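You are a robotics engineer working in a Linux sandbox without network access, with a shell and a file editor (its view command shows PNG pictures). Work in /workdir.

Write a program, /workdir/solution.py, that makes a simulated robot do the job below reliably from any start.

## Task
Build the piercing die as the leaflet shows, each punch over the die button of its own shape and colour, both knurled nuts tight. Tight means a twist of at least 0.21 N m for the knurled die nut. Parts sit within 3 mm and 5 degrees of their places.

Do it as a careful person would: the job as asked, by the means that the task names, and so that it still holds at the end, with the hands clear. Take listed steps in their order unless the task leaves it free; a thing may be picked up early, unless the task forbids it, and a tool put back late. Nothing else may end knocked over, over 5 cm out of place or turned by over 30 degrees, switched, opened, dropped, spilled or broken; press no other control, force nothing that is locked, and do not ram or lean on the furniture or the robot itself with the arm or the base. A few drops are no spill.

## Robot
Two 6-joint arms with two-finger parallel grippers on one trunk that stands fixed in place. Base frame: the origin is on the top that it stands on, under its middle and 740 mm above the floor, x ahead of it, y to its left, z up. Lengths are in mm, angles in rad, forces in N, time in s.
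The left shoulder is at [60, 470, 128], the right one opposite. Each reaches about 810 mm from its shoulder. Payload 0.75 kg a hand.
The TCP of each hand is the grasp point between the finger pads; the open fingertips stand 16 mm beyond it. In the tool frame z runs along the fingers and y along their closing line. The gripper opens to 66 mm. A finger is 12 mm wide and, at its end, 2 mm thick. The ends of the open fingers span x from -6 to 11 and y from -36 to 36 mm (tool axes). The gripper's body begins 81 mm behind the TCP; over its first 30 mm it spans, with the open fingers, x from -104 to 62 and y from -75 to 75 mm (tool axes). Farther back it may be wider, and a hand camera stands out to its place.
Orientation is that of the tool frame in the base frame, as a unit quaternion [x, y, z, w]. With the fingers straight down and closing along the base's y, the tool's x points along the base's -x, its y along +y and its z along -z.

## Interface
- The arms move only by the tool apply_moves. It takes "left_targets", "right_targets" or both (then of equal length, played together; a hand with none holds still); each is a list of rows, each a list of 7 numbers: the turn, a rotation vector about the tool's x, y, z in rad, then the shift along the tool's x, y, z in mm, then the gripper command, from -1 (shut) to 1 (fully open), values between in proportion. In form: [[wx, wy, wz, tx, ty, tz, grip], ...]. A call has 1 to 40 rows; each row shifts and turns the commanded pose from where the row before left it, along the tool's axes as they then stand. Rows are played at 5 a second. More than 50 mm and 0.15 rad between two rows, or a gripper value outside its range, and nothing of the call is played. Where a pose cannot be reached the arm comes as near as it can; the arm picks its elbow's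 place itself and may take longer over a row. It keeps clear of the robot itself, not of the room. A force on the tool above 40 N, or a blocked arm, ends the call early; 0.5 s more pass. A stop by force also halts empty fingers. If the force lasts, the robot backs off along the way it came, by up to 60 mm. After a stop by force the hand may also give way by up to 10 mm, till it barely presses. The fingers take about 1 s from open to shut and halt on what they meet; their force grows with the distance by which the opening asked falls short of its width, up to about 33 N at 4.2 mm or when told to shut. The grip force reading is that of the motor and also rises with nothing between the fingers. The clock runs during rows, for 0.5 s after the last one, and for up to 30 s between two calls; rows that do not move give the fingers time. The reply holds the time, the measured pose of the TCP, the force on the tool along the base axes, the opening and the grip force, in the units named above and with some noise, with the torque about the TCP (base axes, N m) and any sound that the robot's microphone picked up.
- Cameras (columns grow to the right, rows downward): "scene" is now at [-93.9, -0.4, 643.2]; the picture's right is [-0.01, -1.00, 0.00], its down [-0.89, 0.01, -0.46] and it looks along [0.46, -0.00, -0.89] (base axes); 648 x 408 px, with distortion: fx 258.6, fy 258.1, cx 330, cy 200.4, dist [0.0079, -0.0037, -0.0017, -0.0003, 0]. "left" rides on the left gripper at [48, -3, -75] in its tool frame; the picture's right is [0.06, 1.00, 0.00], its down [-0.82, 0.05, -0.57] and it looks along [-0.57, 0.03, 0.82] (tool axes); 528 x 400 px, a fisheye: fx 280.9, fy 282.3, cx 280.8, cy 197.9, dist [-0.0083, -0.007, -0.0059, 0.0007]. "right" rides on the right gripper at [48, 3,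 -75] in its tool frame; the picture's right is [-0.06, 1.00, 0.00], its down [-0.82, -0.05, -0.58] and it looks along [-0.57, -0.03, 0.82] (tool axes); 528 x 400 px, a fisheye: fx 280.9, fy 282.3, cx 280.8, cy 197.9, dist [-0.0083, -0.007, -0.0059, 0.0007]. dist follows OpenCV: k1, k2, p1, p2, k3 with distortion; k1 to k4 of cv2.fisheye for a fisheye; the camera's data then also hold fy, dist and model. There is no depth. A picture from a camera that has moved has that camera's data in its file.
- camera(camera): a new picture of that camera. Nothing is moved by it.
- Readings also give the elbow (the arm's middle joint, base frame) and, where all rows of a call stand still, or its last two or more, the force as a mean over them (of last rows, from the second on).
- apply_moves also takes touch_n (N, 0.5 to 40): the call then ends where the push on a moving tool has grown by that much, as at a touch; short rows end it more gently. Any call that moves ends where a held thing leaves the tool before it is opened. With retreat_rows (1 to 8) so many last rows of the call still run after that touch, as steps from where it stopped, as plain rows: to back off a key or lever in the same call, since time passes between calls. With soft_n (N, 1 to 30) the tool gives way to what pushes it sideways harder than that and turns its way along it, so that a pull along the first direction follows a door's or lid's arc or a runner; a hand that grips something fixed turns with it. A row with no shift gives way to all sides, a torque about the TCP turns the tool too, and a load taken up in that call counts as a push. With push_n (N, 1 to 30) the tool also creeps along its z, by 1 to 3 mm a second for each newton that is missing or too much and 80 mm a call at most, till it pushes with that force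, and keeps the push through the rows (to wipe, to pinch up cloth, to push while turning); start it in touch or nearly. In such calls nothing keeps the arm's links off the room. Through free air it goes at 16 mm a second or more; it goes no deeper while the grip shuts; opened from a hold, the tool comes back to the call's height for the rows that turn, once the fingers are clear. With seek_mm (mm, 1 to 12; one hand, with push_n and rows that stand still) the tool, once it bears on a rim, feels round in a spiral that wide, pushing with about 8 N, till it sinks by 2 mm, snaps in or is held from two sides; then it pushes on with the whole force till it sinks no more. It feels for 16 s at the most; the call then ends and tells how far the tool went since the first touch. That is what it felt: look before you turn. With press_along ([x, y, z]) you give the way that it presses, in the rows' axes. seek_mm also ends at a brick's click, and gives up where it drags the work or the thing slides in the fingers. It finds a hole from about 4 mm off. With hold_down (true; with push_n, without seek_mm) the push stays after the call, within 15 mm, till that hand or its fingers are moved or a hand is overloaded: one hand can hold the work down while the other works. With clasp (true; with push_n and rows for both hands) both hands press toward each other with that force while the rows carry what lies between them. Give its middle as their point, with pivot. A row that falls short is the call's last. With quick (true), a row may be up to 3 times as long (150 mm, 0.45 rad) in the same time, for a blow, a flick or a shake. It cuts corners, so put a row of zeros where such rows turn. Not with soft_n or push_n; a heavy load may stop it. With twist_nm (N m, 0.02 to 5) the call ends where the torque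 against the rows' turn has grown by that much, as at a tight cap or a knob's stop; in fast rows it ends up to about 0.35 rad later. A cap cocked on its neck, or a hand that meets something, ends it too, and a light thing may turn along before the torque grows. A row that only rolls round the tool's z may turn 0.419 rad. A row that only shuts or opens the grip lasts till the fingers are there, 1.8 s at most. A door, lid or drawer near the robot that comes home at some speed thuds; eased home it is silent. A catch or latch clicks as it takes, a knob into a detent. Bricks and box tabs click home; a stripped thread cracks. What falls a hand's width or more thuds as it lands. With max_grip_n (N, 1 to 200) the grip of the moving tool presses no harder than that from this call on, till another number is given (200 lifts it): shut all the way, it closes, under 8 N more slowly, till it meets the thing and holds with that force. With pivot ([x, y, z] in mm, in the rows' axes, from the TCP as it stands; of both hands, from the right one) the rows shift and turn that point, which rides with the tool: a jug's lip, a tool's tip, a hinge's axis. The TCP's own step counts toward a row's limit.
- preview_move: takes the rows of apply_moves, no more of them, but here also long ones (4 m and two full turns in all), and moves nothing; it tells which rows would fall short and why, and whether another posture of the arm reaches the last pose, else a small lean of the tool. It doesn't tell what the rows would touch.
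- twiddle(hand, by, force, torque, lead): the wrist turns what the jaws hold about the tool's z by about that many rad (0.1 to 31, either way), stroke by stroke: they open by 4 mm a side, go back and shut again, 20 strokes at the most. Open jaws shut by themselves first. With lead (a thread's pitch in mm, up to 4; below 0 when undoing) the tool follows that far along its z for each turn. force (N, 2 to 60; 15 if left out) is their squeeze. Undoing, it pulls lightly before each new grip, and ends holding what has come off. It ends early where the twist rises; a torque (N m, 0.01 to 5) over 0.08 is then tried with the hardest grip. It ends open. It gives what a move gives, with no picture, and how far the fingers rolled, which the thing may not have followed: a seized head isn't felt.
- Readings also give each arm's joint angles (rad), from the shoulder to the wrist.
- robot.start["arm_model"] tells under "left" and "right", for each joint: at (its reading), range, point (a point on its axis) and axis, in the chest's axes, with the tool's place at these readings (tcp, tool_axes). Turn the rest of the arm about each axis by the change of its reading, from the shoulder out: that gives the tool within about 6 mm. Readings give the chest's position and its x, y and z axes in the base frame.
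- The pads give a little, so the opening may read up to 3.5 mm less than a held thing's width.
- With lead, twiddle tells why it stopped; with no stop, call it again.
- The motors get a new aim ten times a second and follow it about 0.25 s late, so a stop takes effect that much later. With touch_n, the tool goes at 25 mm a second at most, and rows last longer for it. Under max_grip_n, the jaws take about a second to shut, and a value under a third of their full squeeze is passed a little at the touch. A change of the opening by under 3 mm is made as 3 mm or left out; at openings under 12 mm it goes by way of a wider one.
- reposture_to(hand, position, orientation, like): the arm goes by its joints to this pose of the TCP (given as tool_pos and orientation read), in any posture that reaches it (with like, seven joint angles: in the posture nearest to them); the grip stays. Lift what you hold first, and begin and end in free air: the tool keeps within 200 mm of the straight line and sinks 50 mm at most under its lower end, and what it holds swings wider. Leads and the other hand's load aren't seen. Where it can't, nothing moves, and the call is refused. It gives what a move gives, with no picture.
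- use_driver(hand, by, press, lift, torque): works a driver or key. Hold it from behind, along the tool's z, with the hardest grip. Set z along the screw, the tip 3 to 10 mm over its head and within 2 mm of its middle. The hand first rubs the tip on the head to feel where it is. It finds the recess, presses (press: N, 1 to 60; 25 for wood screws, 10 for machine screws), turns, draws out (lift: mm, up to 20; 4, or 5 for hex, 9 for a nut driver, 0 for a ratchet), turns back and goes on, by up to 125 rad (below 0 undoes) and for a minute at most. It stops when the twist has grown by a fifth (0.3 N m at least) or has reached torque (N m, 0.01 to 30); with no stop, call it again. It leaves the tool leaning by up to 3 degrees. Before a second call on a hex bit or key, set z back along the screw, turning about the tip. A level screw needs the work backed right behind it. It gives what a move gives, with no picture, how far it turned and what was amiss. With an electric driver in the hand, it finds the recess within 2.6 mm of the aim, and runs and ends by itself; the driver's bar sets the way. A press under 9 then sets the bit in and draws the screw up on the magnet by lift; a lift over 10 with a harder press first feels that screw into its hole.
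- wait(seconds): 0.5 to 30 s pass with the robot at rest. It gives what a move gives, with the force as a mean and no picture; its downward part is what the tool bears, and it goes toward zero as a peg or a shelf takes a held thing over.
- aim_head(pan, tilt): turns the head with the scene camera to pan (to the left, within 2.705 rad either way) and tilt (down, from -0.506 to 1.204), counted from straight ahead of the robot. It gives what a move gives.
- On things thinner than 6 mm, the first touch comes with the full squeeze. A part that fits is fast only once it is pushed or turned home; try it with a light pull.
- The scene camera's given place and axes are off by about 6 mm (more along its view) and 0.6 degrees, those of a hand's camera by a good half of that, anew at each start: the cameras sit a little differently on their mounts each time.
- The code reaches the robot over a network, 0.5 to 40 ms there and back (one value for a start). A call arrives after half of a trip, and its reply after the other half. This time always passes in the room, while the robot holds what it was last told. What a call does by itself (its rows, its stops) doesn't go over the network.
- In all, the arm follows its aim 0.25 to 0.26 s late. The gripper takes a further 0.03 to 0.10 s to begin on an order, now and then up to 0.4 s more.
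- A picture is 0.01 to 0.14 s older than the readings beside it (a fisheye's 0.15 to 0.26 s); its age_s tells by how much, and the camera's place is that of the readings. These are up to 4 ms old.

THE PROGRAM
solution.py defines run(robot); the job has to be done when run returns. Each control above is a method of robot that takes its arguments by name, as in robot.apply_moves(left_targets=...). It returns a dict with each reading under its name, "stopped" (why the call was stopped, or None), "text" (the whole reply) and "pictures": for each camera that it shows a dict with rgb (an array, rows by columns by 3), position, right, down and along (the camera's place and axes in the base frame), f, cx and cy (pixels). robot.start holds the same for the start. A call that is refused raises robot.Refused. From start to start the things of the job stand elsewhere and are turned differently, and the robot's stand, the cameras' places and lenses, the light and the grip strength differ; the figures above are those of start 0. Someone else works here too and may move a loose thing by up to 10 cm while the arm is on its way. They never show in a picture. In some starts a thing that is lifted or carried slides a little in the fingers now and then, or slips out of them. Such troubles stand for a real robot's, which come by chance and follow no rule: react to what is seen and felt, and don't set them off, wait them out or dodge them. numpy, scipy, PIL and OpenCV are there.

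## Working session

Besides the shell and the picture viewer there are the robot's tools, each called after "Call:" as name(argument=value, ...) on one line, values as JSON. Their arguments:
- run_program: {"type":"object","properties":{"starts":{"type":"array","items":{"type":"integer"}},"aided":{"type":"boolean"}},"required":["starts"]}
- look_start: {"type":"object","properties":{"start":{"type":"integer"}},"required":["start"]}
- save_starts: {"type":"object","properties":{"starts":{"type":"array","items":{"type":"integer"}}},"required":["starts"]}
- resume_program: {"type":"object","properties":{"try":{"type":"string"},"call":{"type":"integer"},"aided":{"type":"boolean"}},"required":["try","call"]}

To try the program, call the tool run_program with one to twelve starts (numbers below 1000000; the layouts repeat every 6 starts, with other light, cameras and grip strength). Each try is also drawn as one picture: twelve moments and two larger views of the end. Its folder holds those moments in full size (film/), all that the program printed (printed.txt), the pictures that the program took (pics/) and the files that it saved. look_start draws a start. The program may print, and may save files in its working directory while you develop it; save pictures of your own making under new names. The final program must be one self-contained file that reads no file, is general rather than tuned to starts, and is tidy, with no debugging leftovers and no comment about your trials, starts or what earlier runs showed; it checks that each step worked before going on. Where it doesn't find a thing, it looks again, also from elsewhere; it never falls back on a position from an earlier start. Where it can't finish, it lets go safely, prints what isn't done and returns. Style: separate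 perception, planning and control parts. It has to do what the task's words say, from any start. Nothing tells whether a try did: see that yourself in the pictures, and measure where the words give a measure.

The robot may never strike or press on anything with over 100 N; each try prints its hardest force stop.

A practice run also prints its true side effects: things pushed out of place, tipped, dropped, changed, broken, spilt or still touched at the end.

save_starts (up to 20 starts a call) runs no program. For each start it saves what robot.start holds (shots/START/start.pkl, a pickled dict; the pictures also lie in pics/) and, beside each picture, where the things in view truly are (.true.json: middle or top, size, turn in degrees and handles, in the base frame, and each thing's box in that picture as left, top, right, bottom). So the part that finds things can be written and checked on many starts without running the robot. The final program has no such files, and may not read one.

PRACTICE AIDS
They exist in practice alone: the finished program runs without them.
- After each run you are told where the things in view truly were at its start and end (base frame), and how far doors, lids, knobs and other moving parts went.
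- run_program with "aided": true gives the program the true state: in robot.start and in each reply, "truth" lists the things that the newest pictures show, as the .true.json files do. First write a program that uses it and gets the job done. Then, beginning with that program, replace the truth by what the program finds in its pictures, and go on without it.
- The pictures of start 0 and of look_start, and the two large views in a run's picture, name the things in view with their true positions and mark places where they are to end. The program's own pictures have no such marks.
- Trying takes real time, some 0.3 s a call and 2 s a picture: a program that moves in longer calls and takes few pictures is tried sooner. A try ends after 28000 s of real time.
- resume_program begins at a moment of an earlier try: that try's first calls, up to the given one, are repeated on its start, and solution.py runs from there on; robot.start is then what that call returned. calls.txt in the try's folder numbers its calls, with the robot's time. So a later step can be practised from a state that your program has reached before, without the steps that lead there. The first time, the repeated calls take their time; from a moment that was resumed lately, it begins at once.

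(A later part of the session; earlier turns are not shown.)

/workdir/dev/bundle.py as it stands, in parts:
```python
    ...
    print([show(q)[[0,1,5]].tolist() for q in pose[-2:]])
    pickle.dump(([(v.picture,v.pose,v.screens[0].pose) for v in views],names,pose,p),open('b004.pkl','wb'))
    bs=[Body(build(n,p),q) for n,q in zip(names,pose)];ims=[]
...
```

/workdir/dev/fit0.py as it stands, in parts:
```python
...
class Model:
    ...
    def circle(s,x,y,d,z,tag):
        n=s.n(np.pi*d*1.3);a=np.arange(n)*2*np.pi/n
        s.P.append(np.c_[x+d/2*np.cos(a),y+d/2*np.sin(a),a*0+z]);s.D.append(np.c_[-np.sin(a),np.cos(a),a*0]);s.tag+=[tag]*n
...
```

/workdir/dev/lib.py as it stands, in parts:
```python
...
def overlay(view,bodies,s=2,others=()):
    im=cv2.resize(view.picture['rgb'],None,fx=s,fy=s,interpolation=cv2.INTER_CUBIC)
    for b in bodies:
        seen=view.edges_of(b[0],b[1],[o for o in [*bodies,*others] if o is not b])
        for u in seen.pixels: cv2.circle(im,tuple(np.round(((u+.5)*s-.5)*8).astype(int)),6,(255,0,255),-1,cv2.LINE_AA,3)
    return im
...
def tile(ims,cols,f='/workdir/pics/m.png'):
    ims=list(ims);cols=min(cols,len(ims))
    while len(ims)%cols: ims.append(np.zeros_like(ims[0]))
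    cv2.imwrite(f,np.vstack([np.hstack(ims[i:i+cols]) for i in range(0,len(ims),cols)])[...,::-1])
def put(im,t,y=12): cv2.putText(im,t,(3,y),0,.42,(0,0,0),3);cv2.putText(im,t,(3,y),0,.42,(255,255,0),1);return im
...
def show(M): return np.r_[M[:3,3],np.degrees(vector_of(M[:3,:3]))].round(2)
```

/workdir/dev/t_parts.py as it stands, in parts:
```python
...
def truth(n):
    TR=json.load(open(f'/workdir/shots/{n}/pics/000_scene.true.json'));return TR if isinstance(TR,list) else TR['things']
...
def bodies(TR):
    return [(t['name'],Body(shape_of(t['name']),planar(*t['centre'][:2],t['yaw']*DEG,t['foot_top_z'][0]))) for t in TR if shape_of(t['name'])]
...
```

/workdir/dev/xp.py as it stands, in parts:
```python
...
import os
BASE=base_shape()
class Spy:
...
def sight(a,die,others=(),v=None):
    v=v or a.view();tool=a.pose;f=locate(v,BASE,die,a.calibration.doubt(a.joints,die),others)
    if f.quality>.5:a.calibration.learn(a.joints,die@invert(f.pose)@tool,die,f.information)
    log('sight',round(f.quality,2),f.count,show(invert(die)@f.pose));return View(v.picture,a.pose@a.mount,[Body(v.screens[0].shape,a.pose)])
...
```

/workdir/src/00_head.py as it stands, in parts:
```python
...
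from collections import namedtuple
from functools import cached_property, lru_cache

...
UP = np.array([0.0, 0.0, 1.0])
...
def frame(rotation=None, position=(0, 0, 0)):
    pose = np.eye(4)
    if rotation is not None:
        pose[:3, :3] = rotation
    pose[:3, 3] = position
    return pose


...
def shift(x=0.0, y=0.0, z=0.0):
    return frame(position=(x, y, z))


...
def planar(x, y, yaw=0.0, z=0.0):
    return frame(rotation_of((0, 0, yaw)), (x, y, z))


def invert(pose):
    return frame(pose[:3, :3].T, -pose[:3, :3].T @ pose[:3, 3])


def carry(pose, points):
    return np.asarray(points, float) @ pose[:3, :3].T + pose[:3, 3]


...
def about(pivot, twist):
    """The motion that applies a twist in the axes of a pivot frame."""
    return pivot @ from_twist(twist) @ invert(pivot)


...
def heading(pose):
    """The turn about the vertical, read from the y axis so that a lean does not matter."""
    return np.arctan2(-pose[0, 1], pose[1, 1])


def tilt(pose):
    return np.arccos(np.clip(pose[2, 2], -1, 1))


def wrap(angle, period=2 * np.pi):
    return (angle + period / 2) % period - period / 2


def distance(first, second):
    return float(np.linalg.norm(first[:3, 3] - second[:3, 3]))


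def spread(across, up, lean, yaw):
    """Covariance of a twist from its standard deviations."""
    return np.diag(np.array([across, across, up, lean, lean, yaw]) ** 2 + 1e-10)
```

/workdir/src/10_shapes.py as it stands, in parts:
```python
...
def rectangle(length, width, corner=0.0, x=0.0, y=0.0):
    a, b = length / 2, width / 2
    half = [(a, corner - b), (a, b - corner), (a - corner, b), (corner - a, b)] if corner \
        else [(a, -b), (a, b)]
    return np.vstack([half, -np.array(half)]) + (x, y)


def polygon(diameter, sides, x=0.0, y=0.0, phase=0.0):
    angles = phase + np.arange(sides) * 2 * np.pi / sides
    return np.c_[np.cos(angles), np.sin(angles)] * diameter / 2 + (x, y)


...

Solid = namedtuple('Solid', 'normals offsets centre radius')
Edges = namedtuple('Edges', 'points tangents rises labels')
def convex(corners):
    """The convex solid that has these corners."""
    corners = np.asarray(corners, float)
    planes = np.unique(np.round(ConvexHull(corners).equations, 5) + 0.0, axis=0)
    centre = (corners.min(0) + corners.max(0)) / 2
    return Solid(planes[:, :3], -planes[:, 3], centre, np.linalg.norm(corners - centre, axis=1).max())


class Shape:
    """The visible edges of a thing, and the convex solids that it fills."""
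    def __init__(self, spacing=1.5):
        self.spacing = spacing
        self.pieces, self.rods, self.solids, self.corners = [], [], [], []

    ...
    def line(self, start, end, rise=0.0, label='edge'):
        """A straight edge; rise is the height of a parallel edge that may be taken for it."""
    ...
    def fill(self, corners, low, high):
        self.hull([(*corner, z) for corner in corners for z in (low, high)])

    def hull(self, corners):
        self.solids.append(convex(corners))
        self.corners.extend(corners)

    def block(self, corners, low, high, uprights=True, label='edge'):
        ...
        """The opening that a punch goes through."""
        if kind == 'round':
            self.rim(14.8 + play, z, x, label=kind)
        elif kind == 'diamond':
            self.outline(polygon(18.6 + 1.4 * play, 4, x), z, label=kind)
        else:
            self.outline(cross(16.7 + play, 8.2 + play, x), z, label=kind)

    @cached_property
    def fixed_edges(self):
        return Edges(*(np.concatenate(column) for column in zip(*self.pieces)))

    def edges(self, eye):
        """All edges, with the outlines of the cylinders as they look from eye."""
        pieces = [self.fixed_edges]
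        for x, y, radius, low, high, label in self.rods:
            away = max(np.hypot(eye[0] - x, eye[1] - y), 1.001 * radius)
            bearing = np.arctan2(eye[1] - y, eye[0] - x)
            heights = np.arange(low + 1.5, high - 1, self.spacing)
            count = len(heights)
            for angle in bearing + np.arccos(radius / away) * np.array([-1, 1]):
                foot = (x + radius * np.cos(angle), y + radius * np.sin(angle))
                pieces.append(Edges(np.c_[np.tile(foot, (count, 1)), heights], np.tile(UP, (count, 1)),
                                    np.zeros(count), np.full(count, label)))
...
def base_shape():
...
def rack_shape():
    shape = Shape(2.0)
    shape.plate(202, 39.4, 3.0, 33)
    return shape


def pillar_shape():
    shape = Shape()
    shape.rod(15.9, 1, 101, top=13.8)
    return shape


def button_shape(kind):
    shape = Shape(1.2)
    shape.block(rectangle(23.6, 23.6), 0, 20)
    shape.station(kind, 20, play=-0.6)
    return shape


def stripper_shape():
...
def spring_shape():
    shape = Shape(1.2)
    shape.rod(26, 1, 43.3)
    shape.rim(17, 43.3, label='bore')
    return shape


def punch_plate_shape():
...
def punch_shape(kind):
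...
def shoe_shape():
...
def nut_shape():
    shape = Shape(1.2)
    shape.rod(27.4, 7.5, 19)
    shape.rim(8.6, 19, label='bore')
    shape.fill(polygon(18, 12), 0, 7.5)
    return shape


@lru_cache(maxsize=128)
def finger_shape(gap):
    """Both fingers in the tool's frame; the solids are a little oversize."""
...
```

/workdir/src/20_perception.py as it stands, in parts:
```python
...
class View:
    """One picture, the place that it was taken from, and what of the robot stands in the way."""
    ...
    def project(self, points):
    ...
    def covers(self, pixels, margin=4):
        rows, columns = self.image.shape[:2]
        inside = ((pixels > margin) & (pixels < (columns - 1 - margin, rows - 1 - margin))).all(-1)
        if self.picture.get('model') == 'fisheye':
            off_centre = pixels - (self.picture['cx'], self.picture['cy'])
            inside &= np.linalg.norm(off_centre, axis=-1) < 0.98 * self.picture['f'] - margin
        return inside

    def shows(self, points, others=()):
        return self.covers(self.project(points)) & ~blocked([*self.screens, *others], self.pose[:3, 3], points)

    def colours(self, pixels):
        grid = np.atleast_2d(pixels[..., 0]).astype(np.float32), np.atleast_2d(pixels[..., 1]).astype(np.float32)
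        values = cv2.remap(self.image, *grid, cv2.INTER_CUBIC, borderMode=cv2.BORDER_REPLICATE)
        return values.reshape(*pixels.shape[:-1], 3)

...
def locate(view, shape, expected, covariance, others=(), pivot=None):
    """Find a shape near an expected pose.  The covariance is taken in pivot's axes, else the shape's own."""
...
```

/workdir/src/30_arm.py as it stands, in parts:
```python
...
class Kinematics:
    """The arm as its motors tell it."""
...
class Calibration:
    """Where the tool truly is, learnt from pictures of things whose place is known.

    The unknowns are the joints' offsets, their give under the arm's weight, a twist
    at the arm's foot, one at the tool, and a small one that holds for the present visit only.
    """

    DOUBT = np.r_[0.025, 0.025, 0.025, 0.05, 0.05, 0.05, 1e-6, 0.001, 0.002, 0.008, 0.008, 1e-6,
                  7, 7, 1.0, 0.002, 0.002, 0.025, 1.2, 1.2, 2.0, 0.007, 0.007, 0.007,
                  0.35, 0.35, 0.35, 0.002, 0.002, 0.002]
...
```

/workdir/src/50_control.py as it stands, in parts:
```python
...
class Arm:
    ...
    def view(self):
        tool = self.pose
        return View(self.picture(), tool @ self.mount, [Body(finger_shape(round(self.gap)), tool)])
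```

View /workdir/pics/m.png

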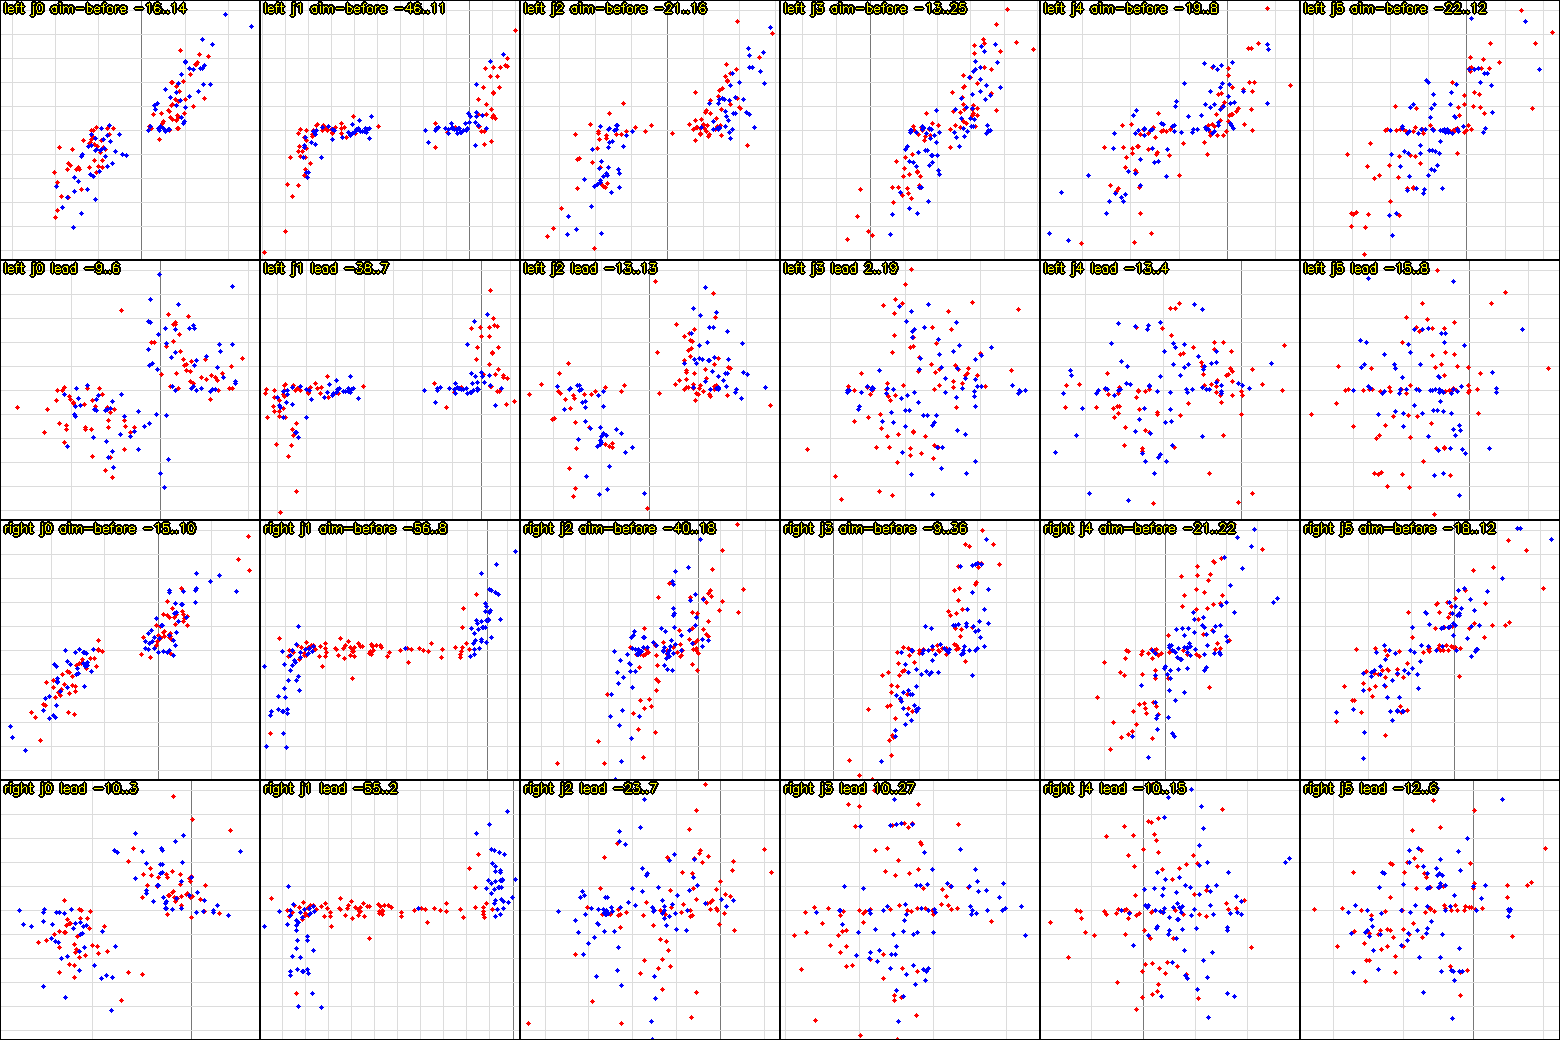

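```bash
cd /workdir/dev; cat > regD.py <<'E'
from lib import *
D=pickle.load(open('../runs/010_start3/D.pkl','rb'))
for h in('left','right'):
    d=[x for x in D if x[0]==h][5:];b,ab,w,aim,af=[np.array([x[i] for x in d])*1e3 for i in(2,3,4,5,6)];n=np.array([x[1] for x in d])
    for j in range(6):
        mv=(af-b)[:,j];m=np.abs(mv)>.8;s=np.sign(mv);y=(aim-af)[:,j]
        o=[]
        for nm,A in(('edge',np.c_[s*0+1,s]),('+own',np.c_[s*0+1,s,(aim-b)[:,j]]),('+daim',np.c_[s*0+1,s,(aim-b)[:,j],aim-ab]),('+lead',np.c_[s*0+1,s,aim-b]),('+t',np.c_[s*0+1,s,np.linspace(-1,1,len(s)),np.linspace(-1,1,len(s))**2])):
            c=np.linalg.lstsq(A[m],y[m],rcond=None)[0];r=(y-A@c)[m];o.append(f'{nm} {r.std():.2f}'+(f' {c} ac {np.corrcoef(r[1:],r[:-1])[0,1]:.2f}' if nm=='edge' else ''))
        print(h,j,m.sum(),' | '.join(o))
print(np.array([x[6][[0,3,5]] for x in D[20:40]]).T*1e3)
E
python3 regD.py
```

```text
left 0 112 edge 1.66 [-0.92  2.24] ac 0.33 | +own 1.46 | +daim 1.43 | +lead 1.44 | +t 1.58
left 1 63 edge 10.30 [-14.75  13.33] ac -0.20 | +own 2.09 | +daim 1.66 | +lead 1.76 | +t 10.28
left 2 93 edge 3.63 [0.07 5.02] ac 0.24 | +own 1.93 | +daim 1.89 | +lead 1.90 | +t 3.60
left 3 103 edge 2.28 [11.13  0.83] ac 0.12 | +own 1.77 | +daim 1.66 | +lead 1.68 | +t 2.14
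left 4 97 edge 2.82 [-4.83  1.15] ac 0.15 | +own 1.89 | +daim 1.79 | +lead 1.82 | +t 2.71
left 5 98 edge 3.28 [-4.01  0.18] ac 0.20 | +own 2.33 | +daim 2.20 | +lead 2.21 | +t 3.22
right 0 114 edge 1.21 [-3.43  2.3 ] ac 0.28 | +own 1.12 | +daim 1.06 | +lead 1.04 | +t 1.20
right 1 61 edge 10.13 [-26.04  18.46] ac 0.30 | +own 1.81 | +daim 1.75 | +lead 1.76 | +t 9.77
right 2 90 edge 4.91 [-7.76  1.81] ac 0.16 | +own 2.53 | +daim 2.45 | +lead 2.46 | +t 4.35
right 3 103 edge 2.78 [17.85  1.21] ac 0.20 | +own 2.32 | +daim 2.29 | +lead 2.30 | +t 2.63
right 4 96 edge 3.32 [3.12 0.32] ac 0.40 | +own 2.30 | +daim 2.17 | +lead 2.11 | +t 2.75
right 5 111 edge 2.79 [-3.47  1.12] ac 0.36 | +own 1.92 | +daim 1.89 | +lead 1.88 | +t 2.71
[[1310.77 1316.39 1318.51 1318.67 1316.1  1309.37 1315.47 1315.06 1317.6  1324.25 1316.99 1313.97 1314.13 1318.19 1318.29 1314.73 1315.73 1314.08 1314.83 1312.06]
 [   2.9    -1.87   -6.46   -0.11    2.01   -1.52   -7.27   -5.75    1.82    2.      1.42    1.93    2.01   -2.84   -2.85   -1.51    2.83    1.98    1.58    3.07]
 [-254.95 -249.86 -245.93 -252.98 -253.04 -247.95 -250.15 -248.15 -251.1  -245.88 -252.89 -252.94 -252.92 -252.93 -249.94 -247.99 -251.01 -255.04 -254.92 -253.06]]
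```

```bash
cd /workdir/dev; cat > t_pole.py <<'E'
from lib import *
V,names,pose,p=pickle.load(open('b004.pkl','rb'));views=[View(a,b) for a,b,c in V]
def pole():
    s=Shape(3);s.rod(90,0,30)
    for z in range(40,400,40): s.rim(50,z,x=0)
    return s
P=pole();ims=[]
sc=[(np.sum(v.covers(v.project(np.array([[0,0,z] for z in range(0,300,20)],float)))),i) for i,v in enumerate(views)]
for _,i in sorted(sc)[::-1][:6]:
    v=views[i];im=overlay(v,[Body(P,np.eye(4))],1);ims.append(put(im,f'{i} {v.pose[:3,3].round()}'))
st=pickle.load(open('../shots/3/start.pkl','rb'));v=View(st['pictures']['scene'])
xs=np.arange(450,-350,-2.);ys=np.arange(792,-792,-1.)[::1];G=np.stack(np.meshgrid(xs,ys,indexing='ij'),-1);im=np.clip(v.colours(v.project(np.dstack([G,0*G[...,0]]))),0,255).astype(np.uint8);im=cv2.resize(im,None,fx=1,fy=2)
for x in range(-300,451,100):cv2.line(im,(0,450-x),(1583,450-x),(255,255,255) if x==0 else (160,160,160))
for y in range(-700,701,100):cv2.line(im,(792-y,0),(792-y,799),(255,255,255) if y==0 else (160,160,160))
cv2.imwrite('../pics/m.png',np.vstack([np.hstack(ims[:3]),np.hstack(ims[3:]),im])[...,::-1])
E
python3 t_pole.py
```

```text
(no output)
```

View /workdir/pics/m.png

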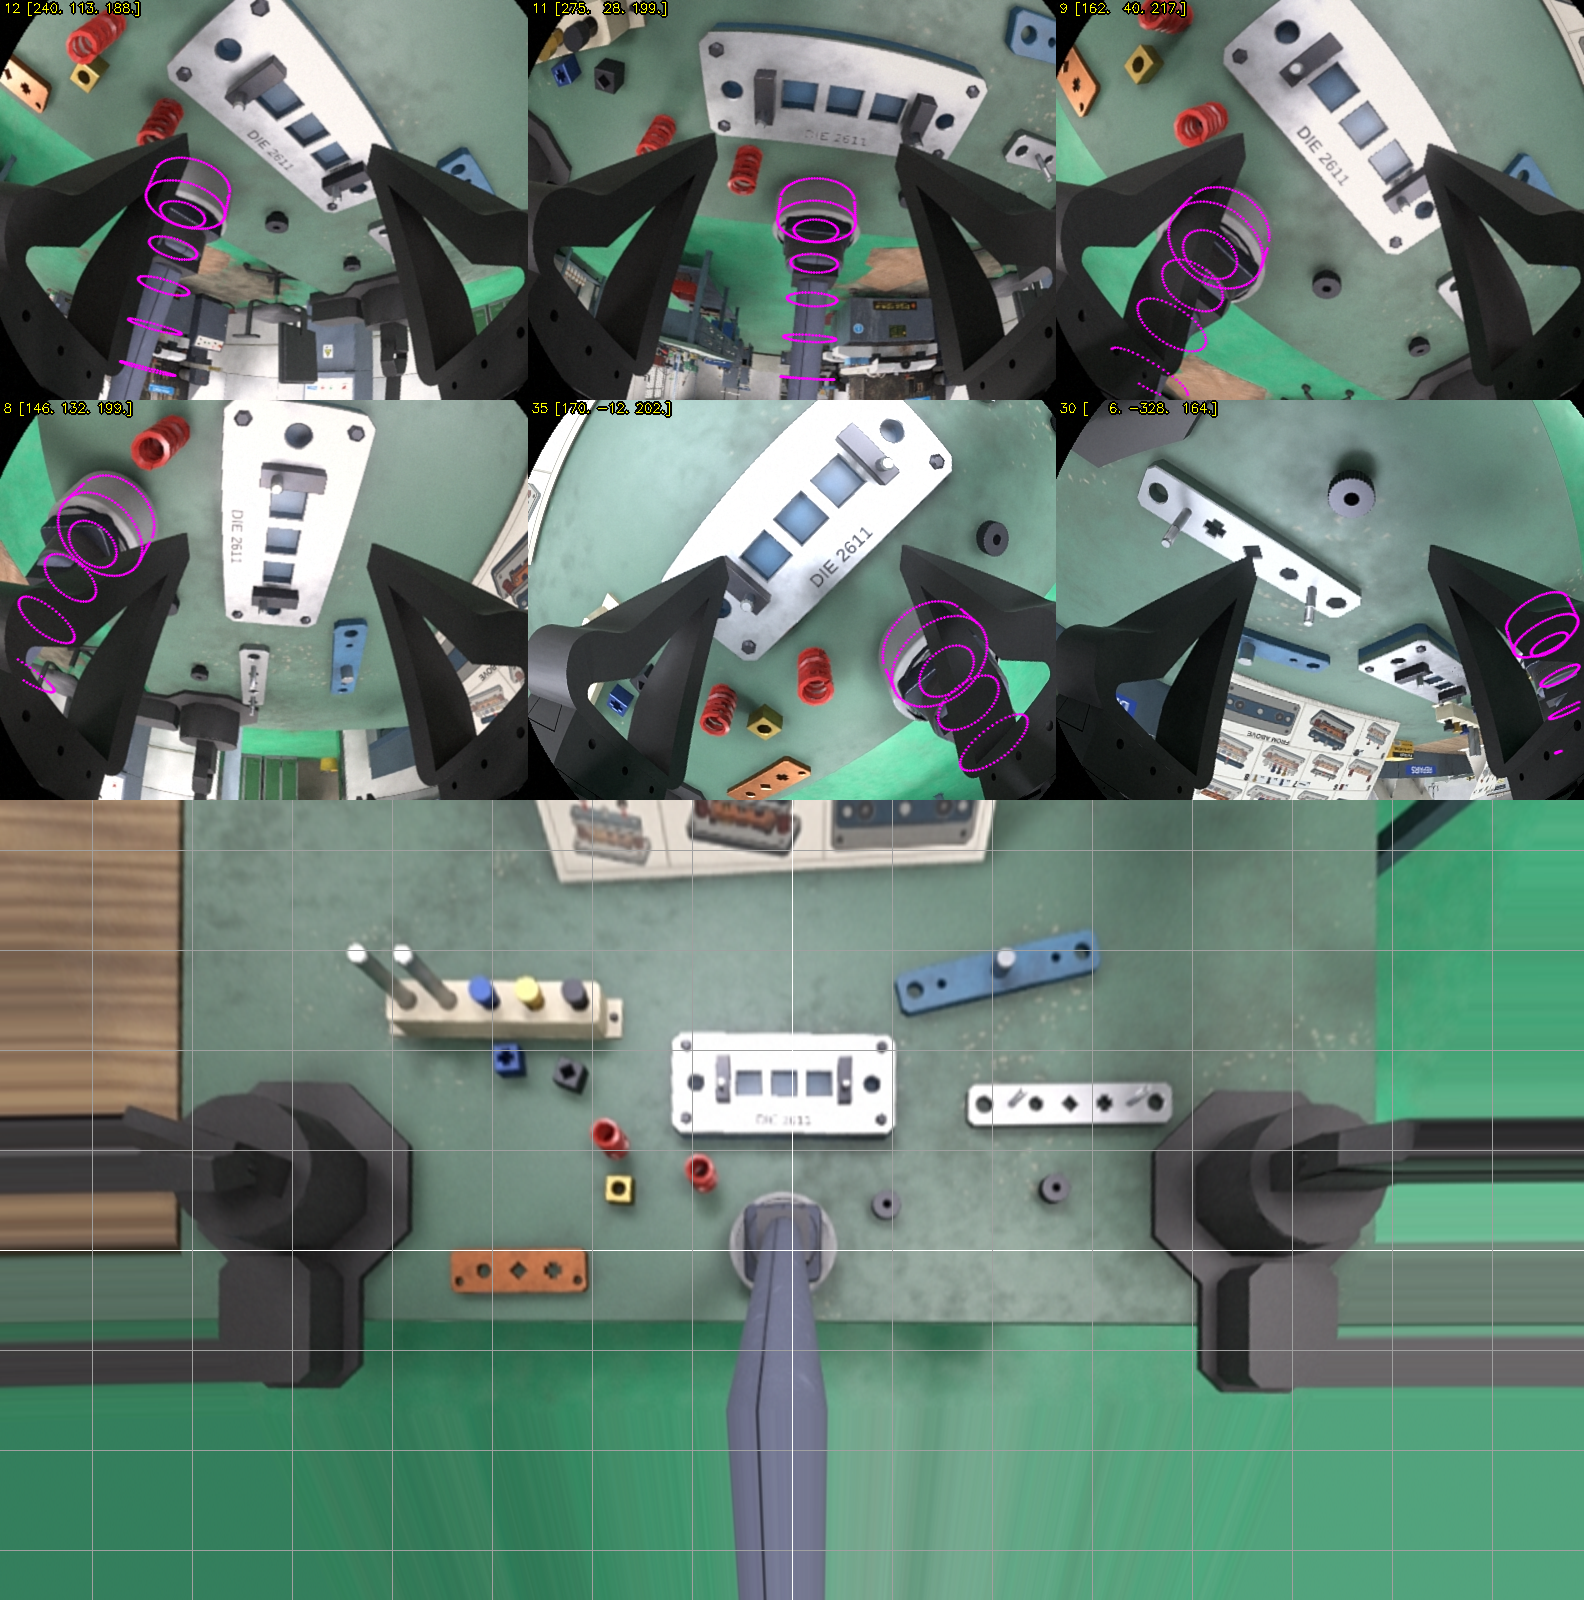

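```bash
cd /workdir/dev; cat > t_col.py <<'E'
from t_parts import *
S={};ims=[]
for n in range(30):
    st=pickle.load(open(f'../shots/{n}/start.pkl','rb'));v=View(st['pictures']['scene'])
    G=np.stack(np.meshgrid(np.arange(-40,330,4.),np.arange(-360,360,4.),[0],indexing='ij'),-1)[:,:,0]
    c=np.log(v.colours(v.project(G)).clip(0)+10).reshape(-1,3);f=lambda c:np.stack([c[...,0]-c[...,1],c[...,2]-c[...,1],c.mean(-1)],-1)
    T=np.median(f(c),0);S.setdefault('table',[]).append(T)
    lg=np.log(cv2.GaussianBlur(v.image,(0,0),.7)+10);F=f(lg)-T
    if n<12:
        G=np.stack(np.meshgrid(np.arange(380,-80,-2.),np.arange(400,-400,-2.),[10],indexing='ij'),-1)[:,:,0];uv=v.project(G).astype(np.float32)
        R=cv2.remap(F,uv[...,0],uv[...,1],cv2.INTER_LINEAR);ims.append(np.clip(np.dstack([128+300*R[...,0],128+80*R[...,2],128+300*R[...,1]]),0,255).astype(np.uint8))
    for name,b in bodies(truth(n)):
        lo,hi=b.shape.bounds;z=hi[2] if hi[0]<20 else 11
        P=np.stack(np.meshgrid(np.arange(lo[0]-8,hi[0]+8),np.arange(lo[1]-8,hi[1]+8),[z],indexing='ij'),-1)[:,:,0];uv=v.project(carry(b.pose,P)).astype(np.float32)
        R=cv2.remap(F,uv[...,0],uv[...,1],cv2.INTER_LINEAR).reshape(-1,3);d=np.hypot(R[:,0],R[:,1]);k=d>np.percentile(d,65)
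        S.setdefault(name,[]).append(np.median(R[k],0))
for k,x in S.items():print(f'{k:24s}',np.percentile(x,5,axis=0),np.median(x,0),np.percentile(x,95,axis=0))
tile(ims,4)
E
python3 t_col.py
```

```text
table                    [-0.19 -0.15  4.66] [-0.15 -0.11  4.89] [-0.06 -0.01  5.06]
die pillar               [ 0.04 -0.01 -0.41] [0.09 0.04 0.12] [0.21 0.13 0.27]
round die button         [ 0.13 -0.42 -0.4 ] [ 0.21 -0.35 -0.17] [ 0.32 -0.06  0.1 ]
diamond die button       [ 0.1   0.11 -0.64] [ 0.11  0.12 -0.35] [ 0.12  0.13 -0.06]
cross die button         [-0.13  0.39 -0.99] [-0.11  0.51 -0.62] [-0.08  0.56 -0.25]
bronze stripper          [ 0.51 -0.31 -0.19] [ 0.58 -0.29 -0.11] [ 0.65 -0.26  0.14]
pillar spring            [ 0.86 -0.01 -0.75] [ 0.95  0.01 -0.58] [ 1.16  0.04 -0.29]
punch plate              [0.12 0.07 0.37] [0.13 0.1  0.49] [0.19 0.14 0.6 ]
round piercing punch     [ 0.15 -0.37  0.11] [ 0.21 -0.26  0.2 ] [ 0.35 -0.07  0.47]
diamond piercing punch   [ 0.14 -0.01 -0.33] [0.18 0.07 0.01] [0.24 0.1  0.18]
cross piercing punch     [-0.06  0.41 -0.23] [-0.05  0.46  0.02] [0.07 0.49 0.19]
top shoe                 [-0.18  0.25 -0.14] [-0.14  0.27 -0.03] [0.03 0.29 0.31]
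knurled die nut          [ 0.1   0.1  -0.58] [ 0.13  0.12 -0.19] [ 0.15  0.14 -0.04]
```

View /workdir/pics/m.png

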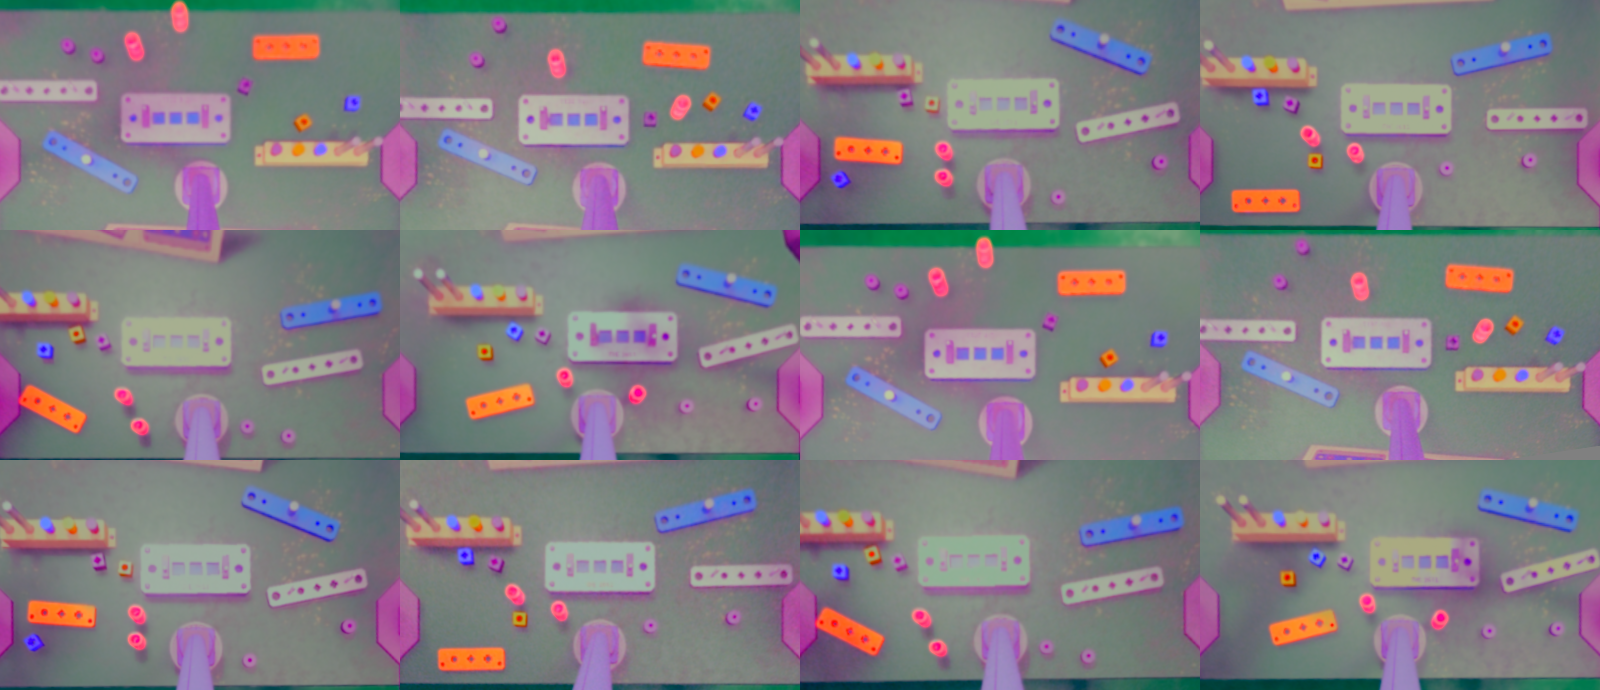

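```bash
cd /workdir; python3 - <<'E'
s=open('src/10_shapes.py').read()
s=s.replace("Solid = namedtuple('Solid', 'normals offsets centre radius')","Solid = namedtuple('Solid', 'normals offsets centre radius corners')")
s=s.replace("np.linalg.norm(corners - centre, axis=1).max())","np.linalg.norm(corners - centre, axis=1).max(), corners)")
s=s.replace("self.pieces, self.rods, self.solids, self.corners = [], [], [], []","self.pieces, self.rods, self.solids = [], [], []")
s=s.replace("        self.corners.extend(corners)\n","")
s=s.replace('''    @cached_property
    def bounds(self):
        return np.min(self.corners, 0), np.max(self.corners, 0)
''','''    @cached_property
    def corners(self):
        return np.vstack([solid.corners for solid in self.solids])

    @cached_property
    def bounds(self):
        return self.corners.min(0), self.corners.max(0)
''')
s=s.replace('''@lru_cache(maxsize=128)
def finger_shape''','''def robot_shape(shoulders):
    """The head's pole and the feet of the arms."""
    shape = Shape()
    shape.fill(polygon(104, 16), 0, 80)
    shape.hull([(x, y, 0) for x in (-26, 26) for y in (-24, 24)]
               + [(x, y, 560) for x in (-135, -60) for y in (-16, 16)])
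    for x, y, _ in shoulders:
        shape.fill(rectangle(204, 204, 58, x, y), 0, 22)
        shape.fill(polygon(160, 16, x, y), 0, 170)
        shape.fill(rectangle(150, 110, x=x - 125, y=y), 0, 90)
    return shape


@lru_cache(maxsize=128)
def finger_shape''')
s+='''

# turns: how many equal positions a kind has about its upright axis, 0 for any.
# closings: in how many directions the jaws can close on it, 0 for any.
# width and tips: how wide it is where the fingertips take it, and how high above its foot that is.
Kind = namedtuple('Kind', 'name shape tint turns closings width tips mass')

BASE = Kind('die base', base_shape(), 'light', 1, 0, 0, 0, 0)
RACK = Kind('rack', rack_shape(), 'cream', 2, 0, 0, 0, 0)
PILLAR = Kind('pillar', pillar_shape(), 'metal', 0, 0, 16, 83, 0.15)
STRIPPER = Kind('stripper', stripper_shape(), 'bronze', 1, 2, 42, 3, 0.2)
SPRING = Kind('spring', spring_shape(), 'red', 0, 0, 27, 30, 0.05)
PLATE = Kind('punch plate', punch_plate_shape(), 'light', 1, 2, 40, 3.5, 0.3)
SHOE = Kind('top shoe', shoe_shape(), 'blue', 2, 2, 40, 3.5, 0.3)
NUT = Kind('nut', nut_shape(), 'dark', 0, 0, 27.5, 10, 0.04)
STATION_TINTS = {'round': 'yellow', 'diamond': 'dark', 'cross': 'blue'}
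BUTTONS = {name: Kind(name + ' button', button_shape(name), tint, 4, 4, 24, 13, 0.05)
           for name, tint in STATION_TINTS.items()}
PUNCHES = {name: Kind(name + ' punch', punch_shape(name), tint, 0 if name == 'round' else 4, 0, 22, 42.5, 0.05)
           for name, tint in STATION_TINTS.items()}
RACK_SOCKETS = [shift(x, 0, 5) for x in (-81, -41, 0, 41, 81)]
'''
open('src/10_shapes.py','w').write(s)
E
cat > src/25_survey.py <<'E'

# A tint is a stretch in (log red/green, log blue/green), both counted from the table's colour.
TINTS = {'table': ((0.02, 0.01), (-0.3, -0.1)), 'grey': ((0.11, 0.11), (0.2, 0.16)),
         'cream': ((0.16, 0.03), (0.25, -0.05)), 'red': ((0.6, 0.03), (1.5, 0.0)),
         'bronze': ((0.45, -0.19), (0.8, -0.42)), 'yellow': ((0.14, -0.16), (0.36, -0.6)),
         'blue': ((-0.04, 0.19), (-0.22, 0.65))}
CELL = 2.0
GRID = np.stack(np.meshgrid(np.arange(-220, 520, CELL), np.arange(-620, 620, CELL), [0.0], indexing='ij'), -1)[:, :, 0]
WORKTOP = (GRID[..., 0] > -110) & (GRID[..., 0] < 440) & (np.abs(GRID[..., 1]) < 470)


def cells(points):
    """Row and column of GRID under each point."""
    return (np.asarray(points)[..., :2] - GRID[0, 0, :2]) / CELL


def paint(canvas, corners, value):
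    """Fill the convex outline round some (column, row) points."""
    outline = cv2.convexHull(np.round(np.clip(corners, -2000, 2000) * 16).astype(np.int32))
    cv2.fillConvexPoly(canvas, outline, float(value), shift=4)


def disc(radius):
    return cv2.getStructuringElement(cv2.MORPH_ELLIPSE, (2 * int(radius) + 1,) * 2)


def silhouette(view, bodies):
    mask = np.zeros(view.image.shape[:2], np.float32)
    eye = invert(view.pose)
    for shape, pose in bodies:
        for solid in shape.solids:
            corners = carry(pose, solid.corners)
            corners = corners[carry(eye, corners)[:, 2] > 5]
            if len(corners) > 2:
                paint(mask, view.project(corners), 1)
    return mask


def tint_shares(view):
    """For each tint, how much each pixel looks like it."""
    levels = np.log(cv2.GaussianBlur(view.image, (0, 0), 0.7) + 10)
    features = np.dstack([levels[..., 0] - levels[..., 1], levels[..., 2] - levels[..., 1], levels.mean(2)])
    greenish = (features[..., 0] + features[..., 1] < -0.06) & (features[..., 2] > 4.0)
    table = GRID[WORKTOP][::23]
    at = np.round(view.project(table[view.shows(table)])).astype(int)
    at = at[greenish[at[:, 1], at[:, 0]]]
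    features -= np.median(features[at[:, 1], at[:, 0]], 0) if len(at) > 20 else (-0.15, -0.11, 4.9)
    gaps = []
    for pale, deep in np.array(list(TINTS.values()), np.float32):
        offset, run = features[..., :2] - pale, deep - pale
        gaps.append(((offset - np.clip(offset @ run / (run @ run), 0, 1)[..., None] * run) ** 2).sum(2))
    odds = np.exp((np.min(gaps, 0) - gaps) / (2 * 0.045 ** 2))
    shares = dict(zip(TINTS, odds / odds.sum(0)))
    glare = np.clip((view.image.min(2) - 225) / 20, 0, 1)
    bright = np.clip((features[..., 2] + 0.1) / 0.3, 0, 1)
    shares['metal'] = np.maximum(shares['grey'] + shares['cream'], glare)
    shares['light'] = shares['metal'] * np.clip(2 * bright + 0.3, 0, 1)
    shares['dark'] = shares['grey'] * (1 - 0.7 * bright)
    shares['cream'] = np.maximum(shares['cream'] + 0.3 * shares['grey'], 0.5 * glare)
    shares['yellow'] = np.maximum(shares['yellow'], 0.5 * glare)
    shares['thing'] = np.maximum(1 - shares['table'], glare)
    return shares


def tint_share(view, shares, kind, pose, others=()):
    """How much of what shows of a thing has its tint."""
    mask = silhouette(view, [Body(kind.shape, pose)]) * (1 - silhouette(view, [*view.screens, *others]))
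    return float((shares[kind.tint] * mask).sum() / max(mask.sum(), 1))


Find = namedtuple('Find', 'kind pose merit')


class Survey:
    """Finds the things on the table in one picture: blots of their tint first, then their edges."""

    def __init__(self, view, known=()):
        self.view = view
        self.shares = tint_shares(view)
        self.known = list(known)
        self.open = np.ones(view.image.shape[:2], np.float32)
        self._pixels = {}
        self.explain([*known, *view.screens])

    def explain(self, bodies):
        self.open *= 1 - cv2.dilate(silhouette(self.view, bodies), disc(1))

    def _flat(self, tint, z):
        if z not in self._pixels:
            self._pixels[z] = self.view.project(GRID + z * UP).astype(np.float32)
        pixels = self._pixels[z]
        return cv2.remap(self.shares[tint] * self.open, pixels, None, cv2.INTER_LINEAR) * WORKTOP

    def blots(self, kind, rest, count):
        """The likeliest poses of a kind that lies as in rest, by tint and footprint."""
        corners = carry(rest, kind.shape.solids[0].corners)
        heights = [round(z) for z in np.linspace(0.15, 0.9, 3) * corners[:, 2].max()]
        inside = np.mean([self._flat(kind.tint, z) + 0.3 * self._flat('thing', z) for z in heights], 0) / 1.3
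        outside = np.min([self._flat('thing', z) for z in heights], 0)
        reach = int(np.hypot(corners[:, 0], corners[:, 1]).max() / CELL) + 5
        period = np.pi / 2 if kind.turns == 4 and tilt(rest) < 0.1 else np.pi
        yaws = [0.0] if kind.turns == 0 and tilt(rest) < 0.1 else np.arange(0, period, min(0.27, 4 / reach))
        best, best_yaw = np.full(GRID.shape[:2], -1.0), np.zeros(GRID.shape[:2])
        for yaw in yaws:
            stamp = np.zeros((2 * reach + 1,) * 2, np.float32)
            paint(stamp, carry(planar(0, 0, yaw), corners)[:, 1::-1] / CELL + reach, 1)
            border = cv2.dilate(stamp, disc(4)) - cv2.dilate(stamp, disc(1))
            score = cv2.filter2D(inside, -1, stamp / stamp.sum()) - 0.8 * cv2.filter2D(outside, -1, border / border.sum())
            best_yaw[score > best] = yaw
            best = np.maximum(best, score)
        finds = []
        while len(finds) < count and best.max() > 0.15:
            cell = np.unravel_index(best.argmax(), best.shape)
            finds.append(Find(kind, planar(*GRID[cell][:2], best_yaw[cell]) @ rest, float(best[cell])))
            cv2.circle(best, (int(cell[1]), int(cell[0])), max(10, reach // 2), -1, -1)
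        return finds

    def candidates(self, kind, rests=(np.eye(4),), count=3):
        """Blots that have been fitted to the edges, the best first."""
        finds = []
        for rest in rests:
            for blot in self.blots(kind, rest, count):
                level = frame(position=carry(blot.pose, kind.shape.middle))
                size = np.ptp(kind.shape.corners, axis=0).max()
                for half_turn in (0, np.pi) if kind.turns == 1 or tilt(rest) > 0.1 else (0,):
                    start = about(level, (0, 0, 0, 0, 0, half_turn)) @ blot.pose
                    fit = locate(self.view, kind.shape, start, spread(2.5, 0, 0, min(0.15, 5 / size)), self.known, level)
                    finds.append(Find(kind, fit.pose, blot.merit * fit.quality))
        return sorted(finds, key=lambda find: -find.merit)

    def share_out(self, kinds):
        """One find for each of these kinds that shows, the surest first, no two on one spot."""
        pool = {kind.name: self.candidates(kind, count=5 if kind.width < 30 and kind.width else 2) for kind in kinds}
        finds, wanted = [], [kind.name for kind in kinds]
        for find in sorted((find for finds in pool.values() for find in finds), key=lambda find: -find.merit):
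            free = all(distance(find.pose, other.pose) > 18 for other in finds)
            if find.kind.name in wanted and free and find.merit > 0.08:
                finds.append(find)
                wanted.remove(find.kind.name)
        self.explain([Body(find.kind.shape, find.pose) for find in finds])
        return finds

    def rack_contents(self, rack, kinds):
        """Which of these kinds stands in which of the rack's sockets."""
        table = []
        for kind in kinds:
            row = []
            for socket in RACK_SOCKETS:
                fit = locate(self.view, kind.shape, rack @ socket, spread(1.5, 0, 0, 0), [Body(RACK.shape, rack)])
                top = carry(fit.pose, np.c_[polygon(12, 8), np.full(8, kind.shape.height)])
                at = self.view.project(top).astype(np.float32)[None]
                share = cv2.remap(self.shares[kind.tint], at, None, cv2.INTER_LINEAR).mean()
                row.append(Find(kind, fit.pose, fit.quality * (0.3 + share)))
            table.append(row)
        order = max(permutations(range(len(RACK_SOCKETS)), len(kinds)),
                    key=lambda order: sum(row[k].merit for row, k in zip(table, order)))
        finds = [row[k] for row, k in zip(table, order)]
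        self.explain([Body(find.kind.shape, find.pose) for find in finds])
        return finds
E
sed -i 's/^from functools import cached_property, lru_cache/&\nfrom itertools import permutations/' src/00_head.py
cd dev; cat > t_sur.py <<'E'
from t_parts import *
NM={'die pillar':'pillar','bronze stripper':'stripper','pillar spring':'spring','knurled die nut':'nut'}
def nm(n): return NM.get(n,n.replace(' die','').replace(' piercing',''))
M={}
for n in range(30):
    st=pickle.load(open(f'../shots/{n}/start.pkl','rb'));v=View(st['pictures']['scene']);t=time.time()
    rb=Body(robot_shape([Kinematics(st,h).shoulder for h in('left','right')]),np.eye(4))
    S=Survey(v,[rb]);F=S.share_out([BASE]);F+=S.share_out([RACK,STRIPPER,PLATE,SHOE]);rack=[f for f in F if f.kind is RACK][0]
    F+=S.rack_contents(rack.pose,[PILLAR,PILLAR,*PUNCHES.values()]);F+=S.share_out([SPRING,SPRING,NUT,NUT,*BUTTONS.values()])
    E=[];out=[]
    for name,b in bodies(truth(n)):
        c=[f for f in F if f.kind.name==nm(name)]
        if not c:out.append(f'MISSING {name}');continue
        f=min(c,key=lambda f:distance(f.pose,b.pose));dy=np.degrees(wrap(heading(f.pose)-heading(b.pose),2*np.pi/f.kind.turns)) if f.kind.turns else 0
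        E.append((name,(f.pose-b.pose)[:2,3],dy,f.merit));M.setdefault(name,[]).append(f.merit)
    m=np.median([e[1] for e in E],0)
    out+=[f'{a} {e-m} {dy:.0f} {q:.2f}' for a,e,dy,q in E if np.linalg.norm(e-m)>9 or abs(dy)>12]
    print(n,f'{time.time()-t:.1f}s',m,show(F[0].pose)[[0,1,5]],round(F[0].merit,2),round(rack.merit,2),out)
for k,x in M.items():print(k,np.percentile(x,[0,10,50]),end='; ')
E
python3 t_sur.py
```

```text
Traceback (most recent call last):
  File "/workdir/dev/t_sur.py", line 8, in <module>
    S=Survey(v,[rb]);F=S.share_out([BASE]);F+=S.share_out([RACK,STRIPPER,PLATE,SHOE]);rack=[f for f in F if f.kind is RACK][0]
                       ~~~~~~~~~~~^^^^^^^^
  File "/workdir/src/25_survey.py", line 133, in share_out
    pool = {kind.name: self.candidates(kind, count=5 if kind.width < 30 and kind.width else 2) for kind in kinds}
            ^^^^^^^^^
AttributeError: 'Shape' object has no attribute 'name'
```

```bash
cd /workdir/dev; sed -i 's/^BASE=base_shape()//; s/locate(v,BASE,/locate(v,BASE.shape,/' t_cal.py xp.py; python3 t_sur.py 2>&1 | cut -c1-260
```

```text
0 7.0s [0.01 1.03] [182.18 311.57 -99.08] 0.15 0.6 ['punch plate [ -25.3  -253.85] 0 0.29']
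1 7.0s [-3.1   2.85] [  2.28 177.17  -1.63] 0.13 0.59 ['die pillar [-5.93 12.08] 0 0.74', 'die pillar [-6.93 12.91] 0 0.89', 'diamond die button [-242.01  -55.19] -3 0.12', 'round piercing punch [  1.85 -21.42] 0 0.16', 'diamond piercing punch [  -0.73 -185.43
2 6.4s [11.32 -9.97] [205.24  -6.1  -91.39] 0.19 0.39 ['die pillar [ 179.34 -165.61] 0 0.70', 'die pillar [ 179.34 -127.61] 0 0.70', 'round die button [118.38 283.89] -37 0.11', 'cross die button [-7.88  6.64] -0 0.77', 'bronze stripper [-6.21  6.56] 1 0.74', 
3 6.1s [0.21 8.91] [404.85 143.79  92.97] 0.28 0.47 ['die pillar [-5.12 -7.51] 0 0.62', 'pillar spring [33.   88.17] 0 0.65', 'round piercing punch [  2.14 -19.45] 0 0.14', 'diamond piercing punch [ -1.67 -14.24] -1 0.28', 'cross piercing punch [  3.31 -19.03]
4 6.3s [-6.74 -3.42] [213.02  43.09  88.06] 0.13 0.44 ['pillar spring [60.26 32.84] 0 0.36']
5 6.6s [4.09 5.53] [404.89 107.34 -85.39] 0.26 0.51 ['MISSING pillar spring', 'MISSING pillar spring', 'knurled die nut [-3.58  8.5 ] 0 0.46']
6 6.7s [-11.5  -10.61] [170.18 304.21 -99.63] 0.11 0.57 ['die pillar [-4.18 14.9 ] 0 0.50', 'die pillar [-7.32 15.24] 0 0.65', 'punch plate [-122.17 -570.2 ] -0 0.25', 'round piercing punch [  3.01 -20.68] 0 0.14', 'diamond piercing punch [ 1.27 17.24] -0 0.12
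7 6.5s [ 9.62 -2.38] [151.1   47.62  89.49] 0.51 0.45 ['die pillar [-4.62  8.89] 0 0.83', 'diamond piercing punch [  -2.59 -194.02] -0 0.18', 'cross piercing punch [-3.77  8.96] -0 0.40']
8 6.3s [-0.95 10.58] [410.3  -22.11  83.26] 0.23 0.53 ['MISSING pillar spring', 'MISSING pillar spring', 'round die button [-0.23 -0.49] -34 0.21', 'knurled die nut [  68.91 -198.96] 0 0.69']
9 6.1s [ 2.68 -0.34] [406.78 136.43  93.77] 0.24 0.53 ['round die button [ 136.49 -252.22] 29 0.10', 'pillar spring [33.66 89.03] 0 0.41']
10 6.2s [11.09  4.05] [397.68  60.13 -96.38] 0.19 0.45 ['knurled die nut [-15.49 -88.43] 0 0.62']
11 6.3s [13.55 -0.48] [413.11  92.06 -84.93] 0.26 0.37 ['MISSING pillar spring', 'MISSING pillar spring', 'die pillar [ 168.8  -348.78] 0 0.44', 'die pillar [ 168.8  -310.78] 0 0.44', 'diamond die button [  -5.74 -221.28] 30 0.22', 'round piercing punch [ 178.
12 6.3s [-0.16  8.52] [140.42  58.88  89.48] 0.5 0.28 ['MISSING round die button', 'diamond piercing punch [  -0.54 -207.15] -0 0.19']
13 6.2s [2.58 5.26] [  84.17 -228.33   81.43] 0.16 0.11 ['die pillar [-168.82  106.37] 0 0.96', 'die pillar [-168.82   68.37] 0 0.96', 'diamond die button [-238.31  259.28] -0 0.22', 'round piercing punch [-171.54   66.54] 0 0.14', 'diamond piercing punch [-17
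14 6.1s [11.53 -0.48] [260.42 280.52  88.92] 0.17 0.42 ['MISSING round die button', 'die pillar [ 197.79 -150.83] 0 0.46', 'die pillar [ 197.79 -112.83] 0 0.46', 'round piercing punch [192.91 -68.79] 0 0.09', 'diamond piercing punch [ 182.62 -106.84] -7 0.34',
15 6.2s [5.02 1.83] [406.31 138.48  89.54] 0.21 0.47 ['round die button [-1.06  0.56] -31 0.46', 'pillar spring [32.54 88.  ] 0 0.68']
16 6.4s [-9.76  6.33] [130.99 170.14   4.79] 0.09 0.49 ['diamond die button [271.6  -23.89] -9 0.08', 'pillar spring [-59.94 -31.98] 0 0.67', 'knurled die nut [-19.43 -84.6 ] 0 0.65']
17 6.3s [10.89 -9.  ] [417.51  89.9   94.92] 0.23 0.43 ['MISSING pillar spring', 'MISSING pillar spring', 'die pillar [ 185.29 -378.29] 0 0.70', 'die pillar [ 185.29 -340.29] 0 0.70', 'round die button [-0.01 10.63] -1 0.84', 'diamond die button [ 246.47 -557.
Traceback (most recent call last):
  File "/workdir/dev/t_sur.py", line 8, in <module>
    S=Survey(v,[rb]);F=S.share_out([BASE]);F+=S.share_out([RACK,STRIPPER,PLATE,SHOE]);rack=[f for f in F if f.kind is RACK][0]
                                                                                           ~~~~~~~~~~~~~~~~~~~~~~~~~~~~~~~~^^^
IndexError: list index out of range
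```

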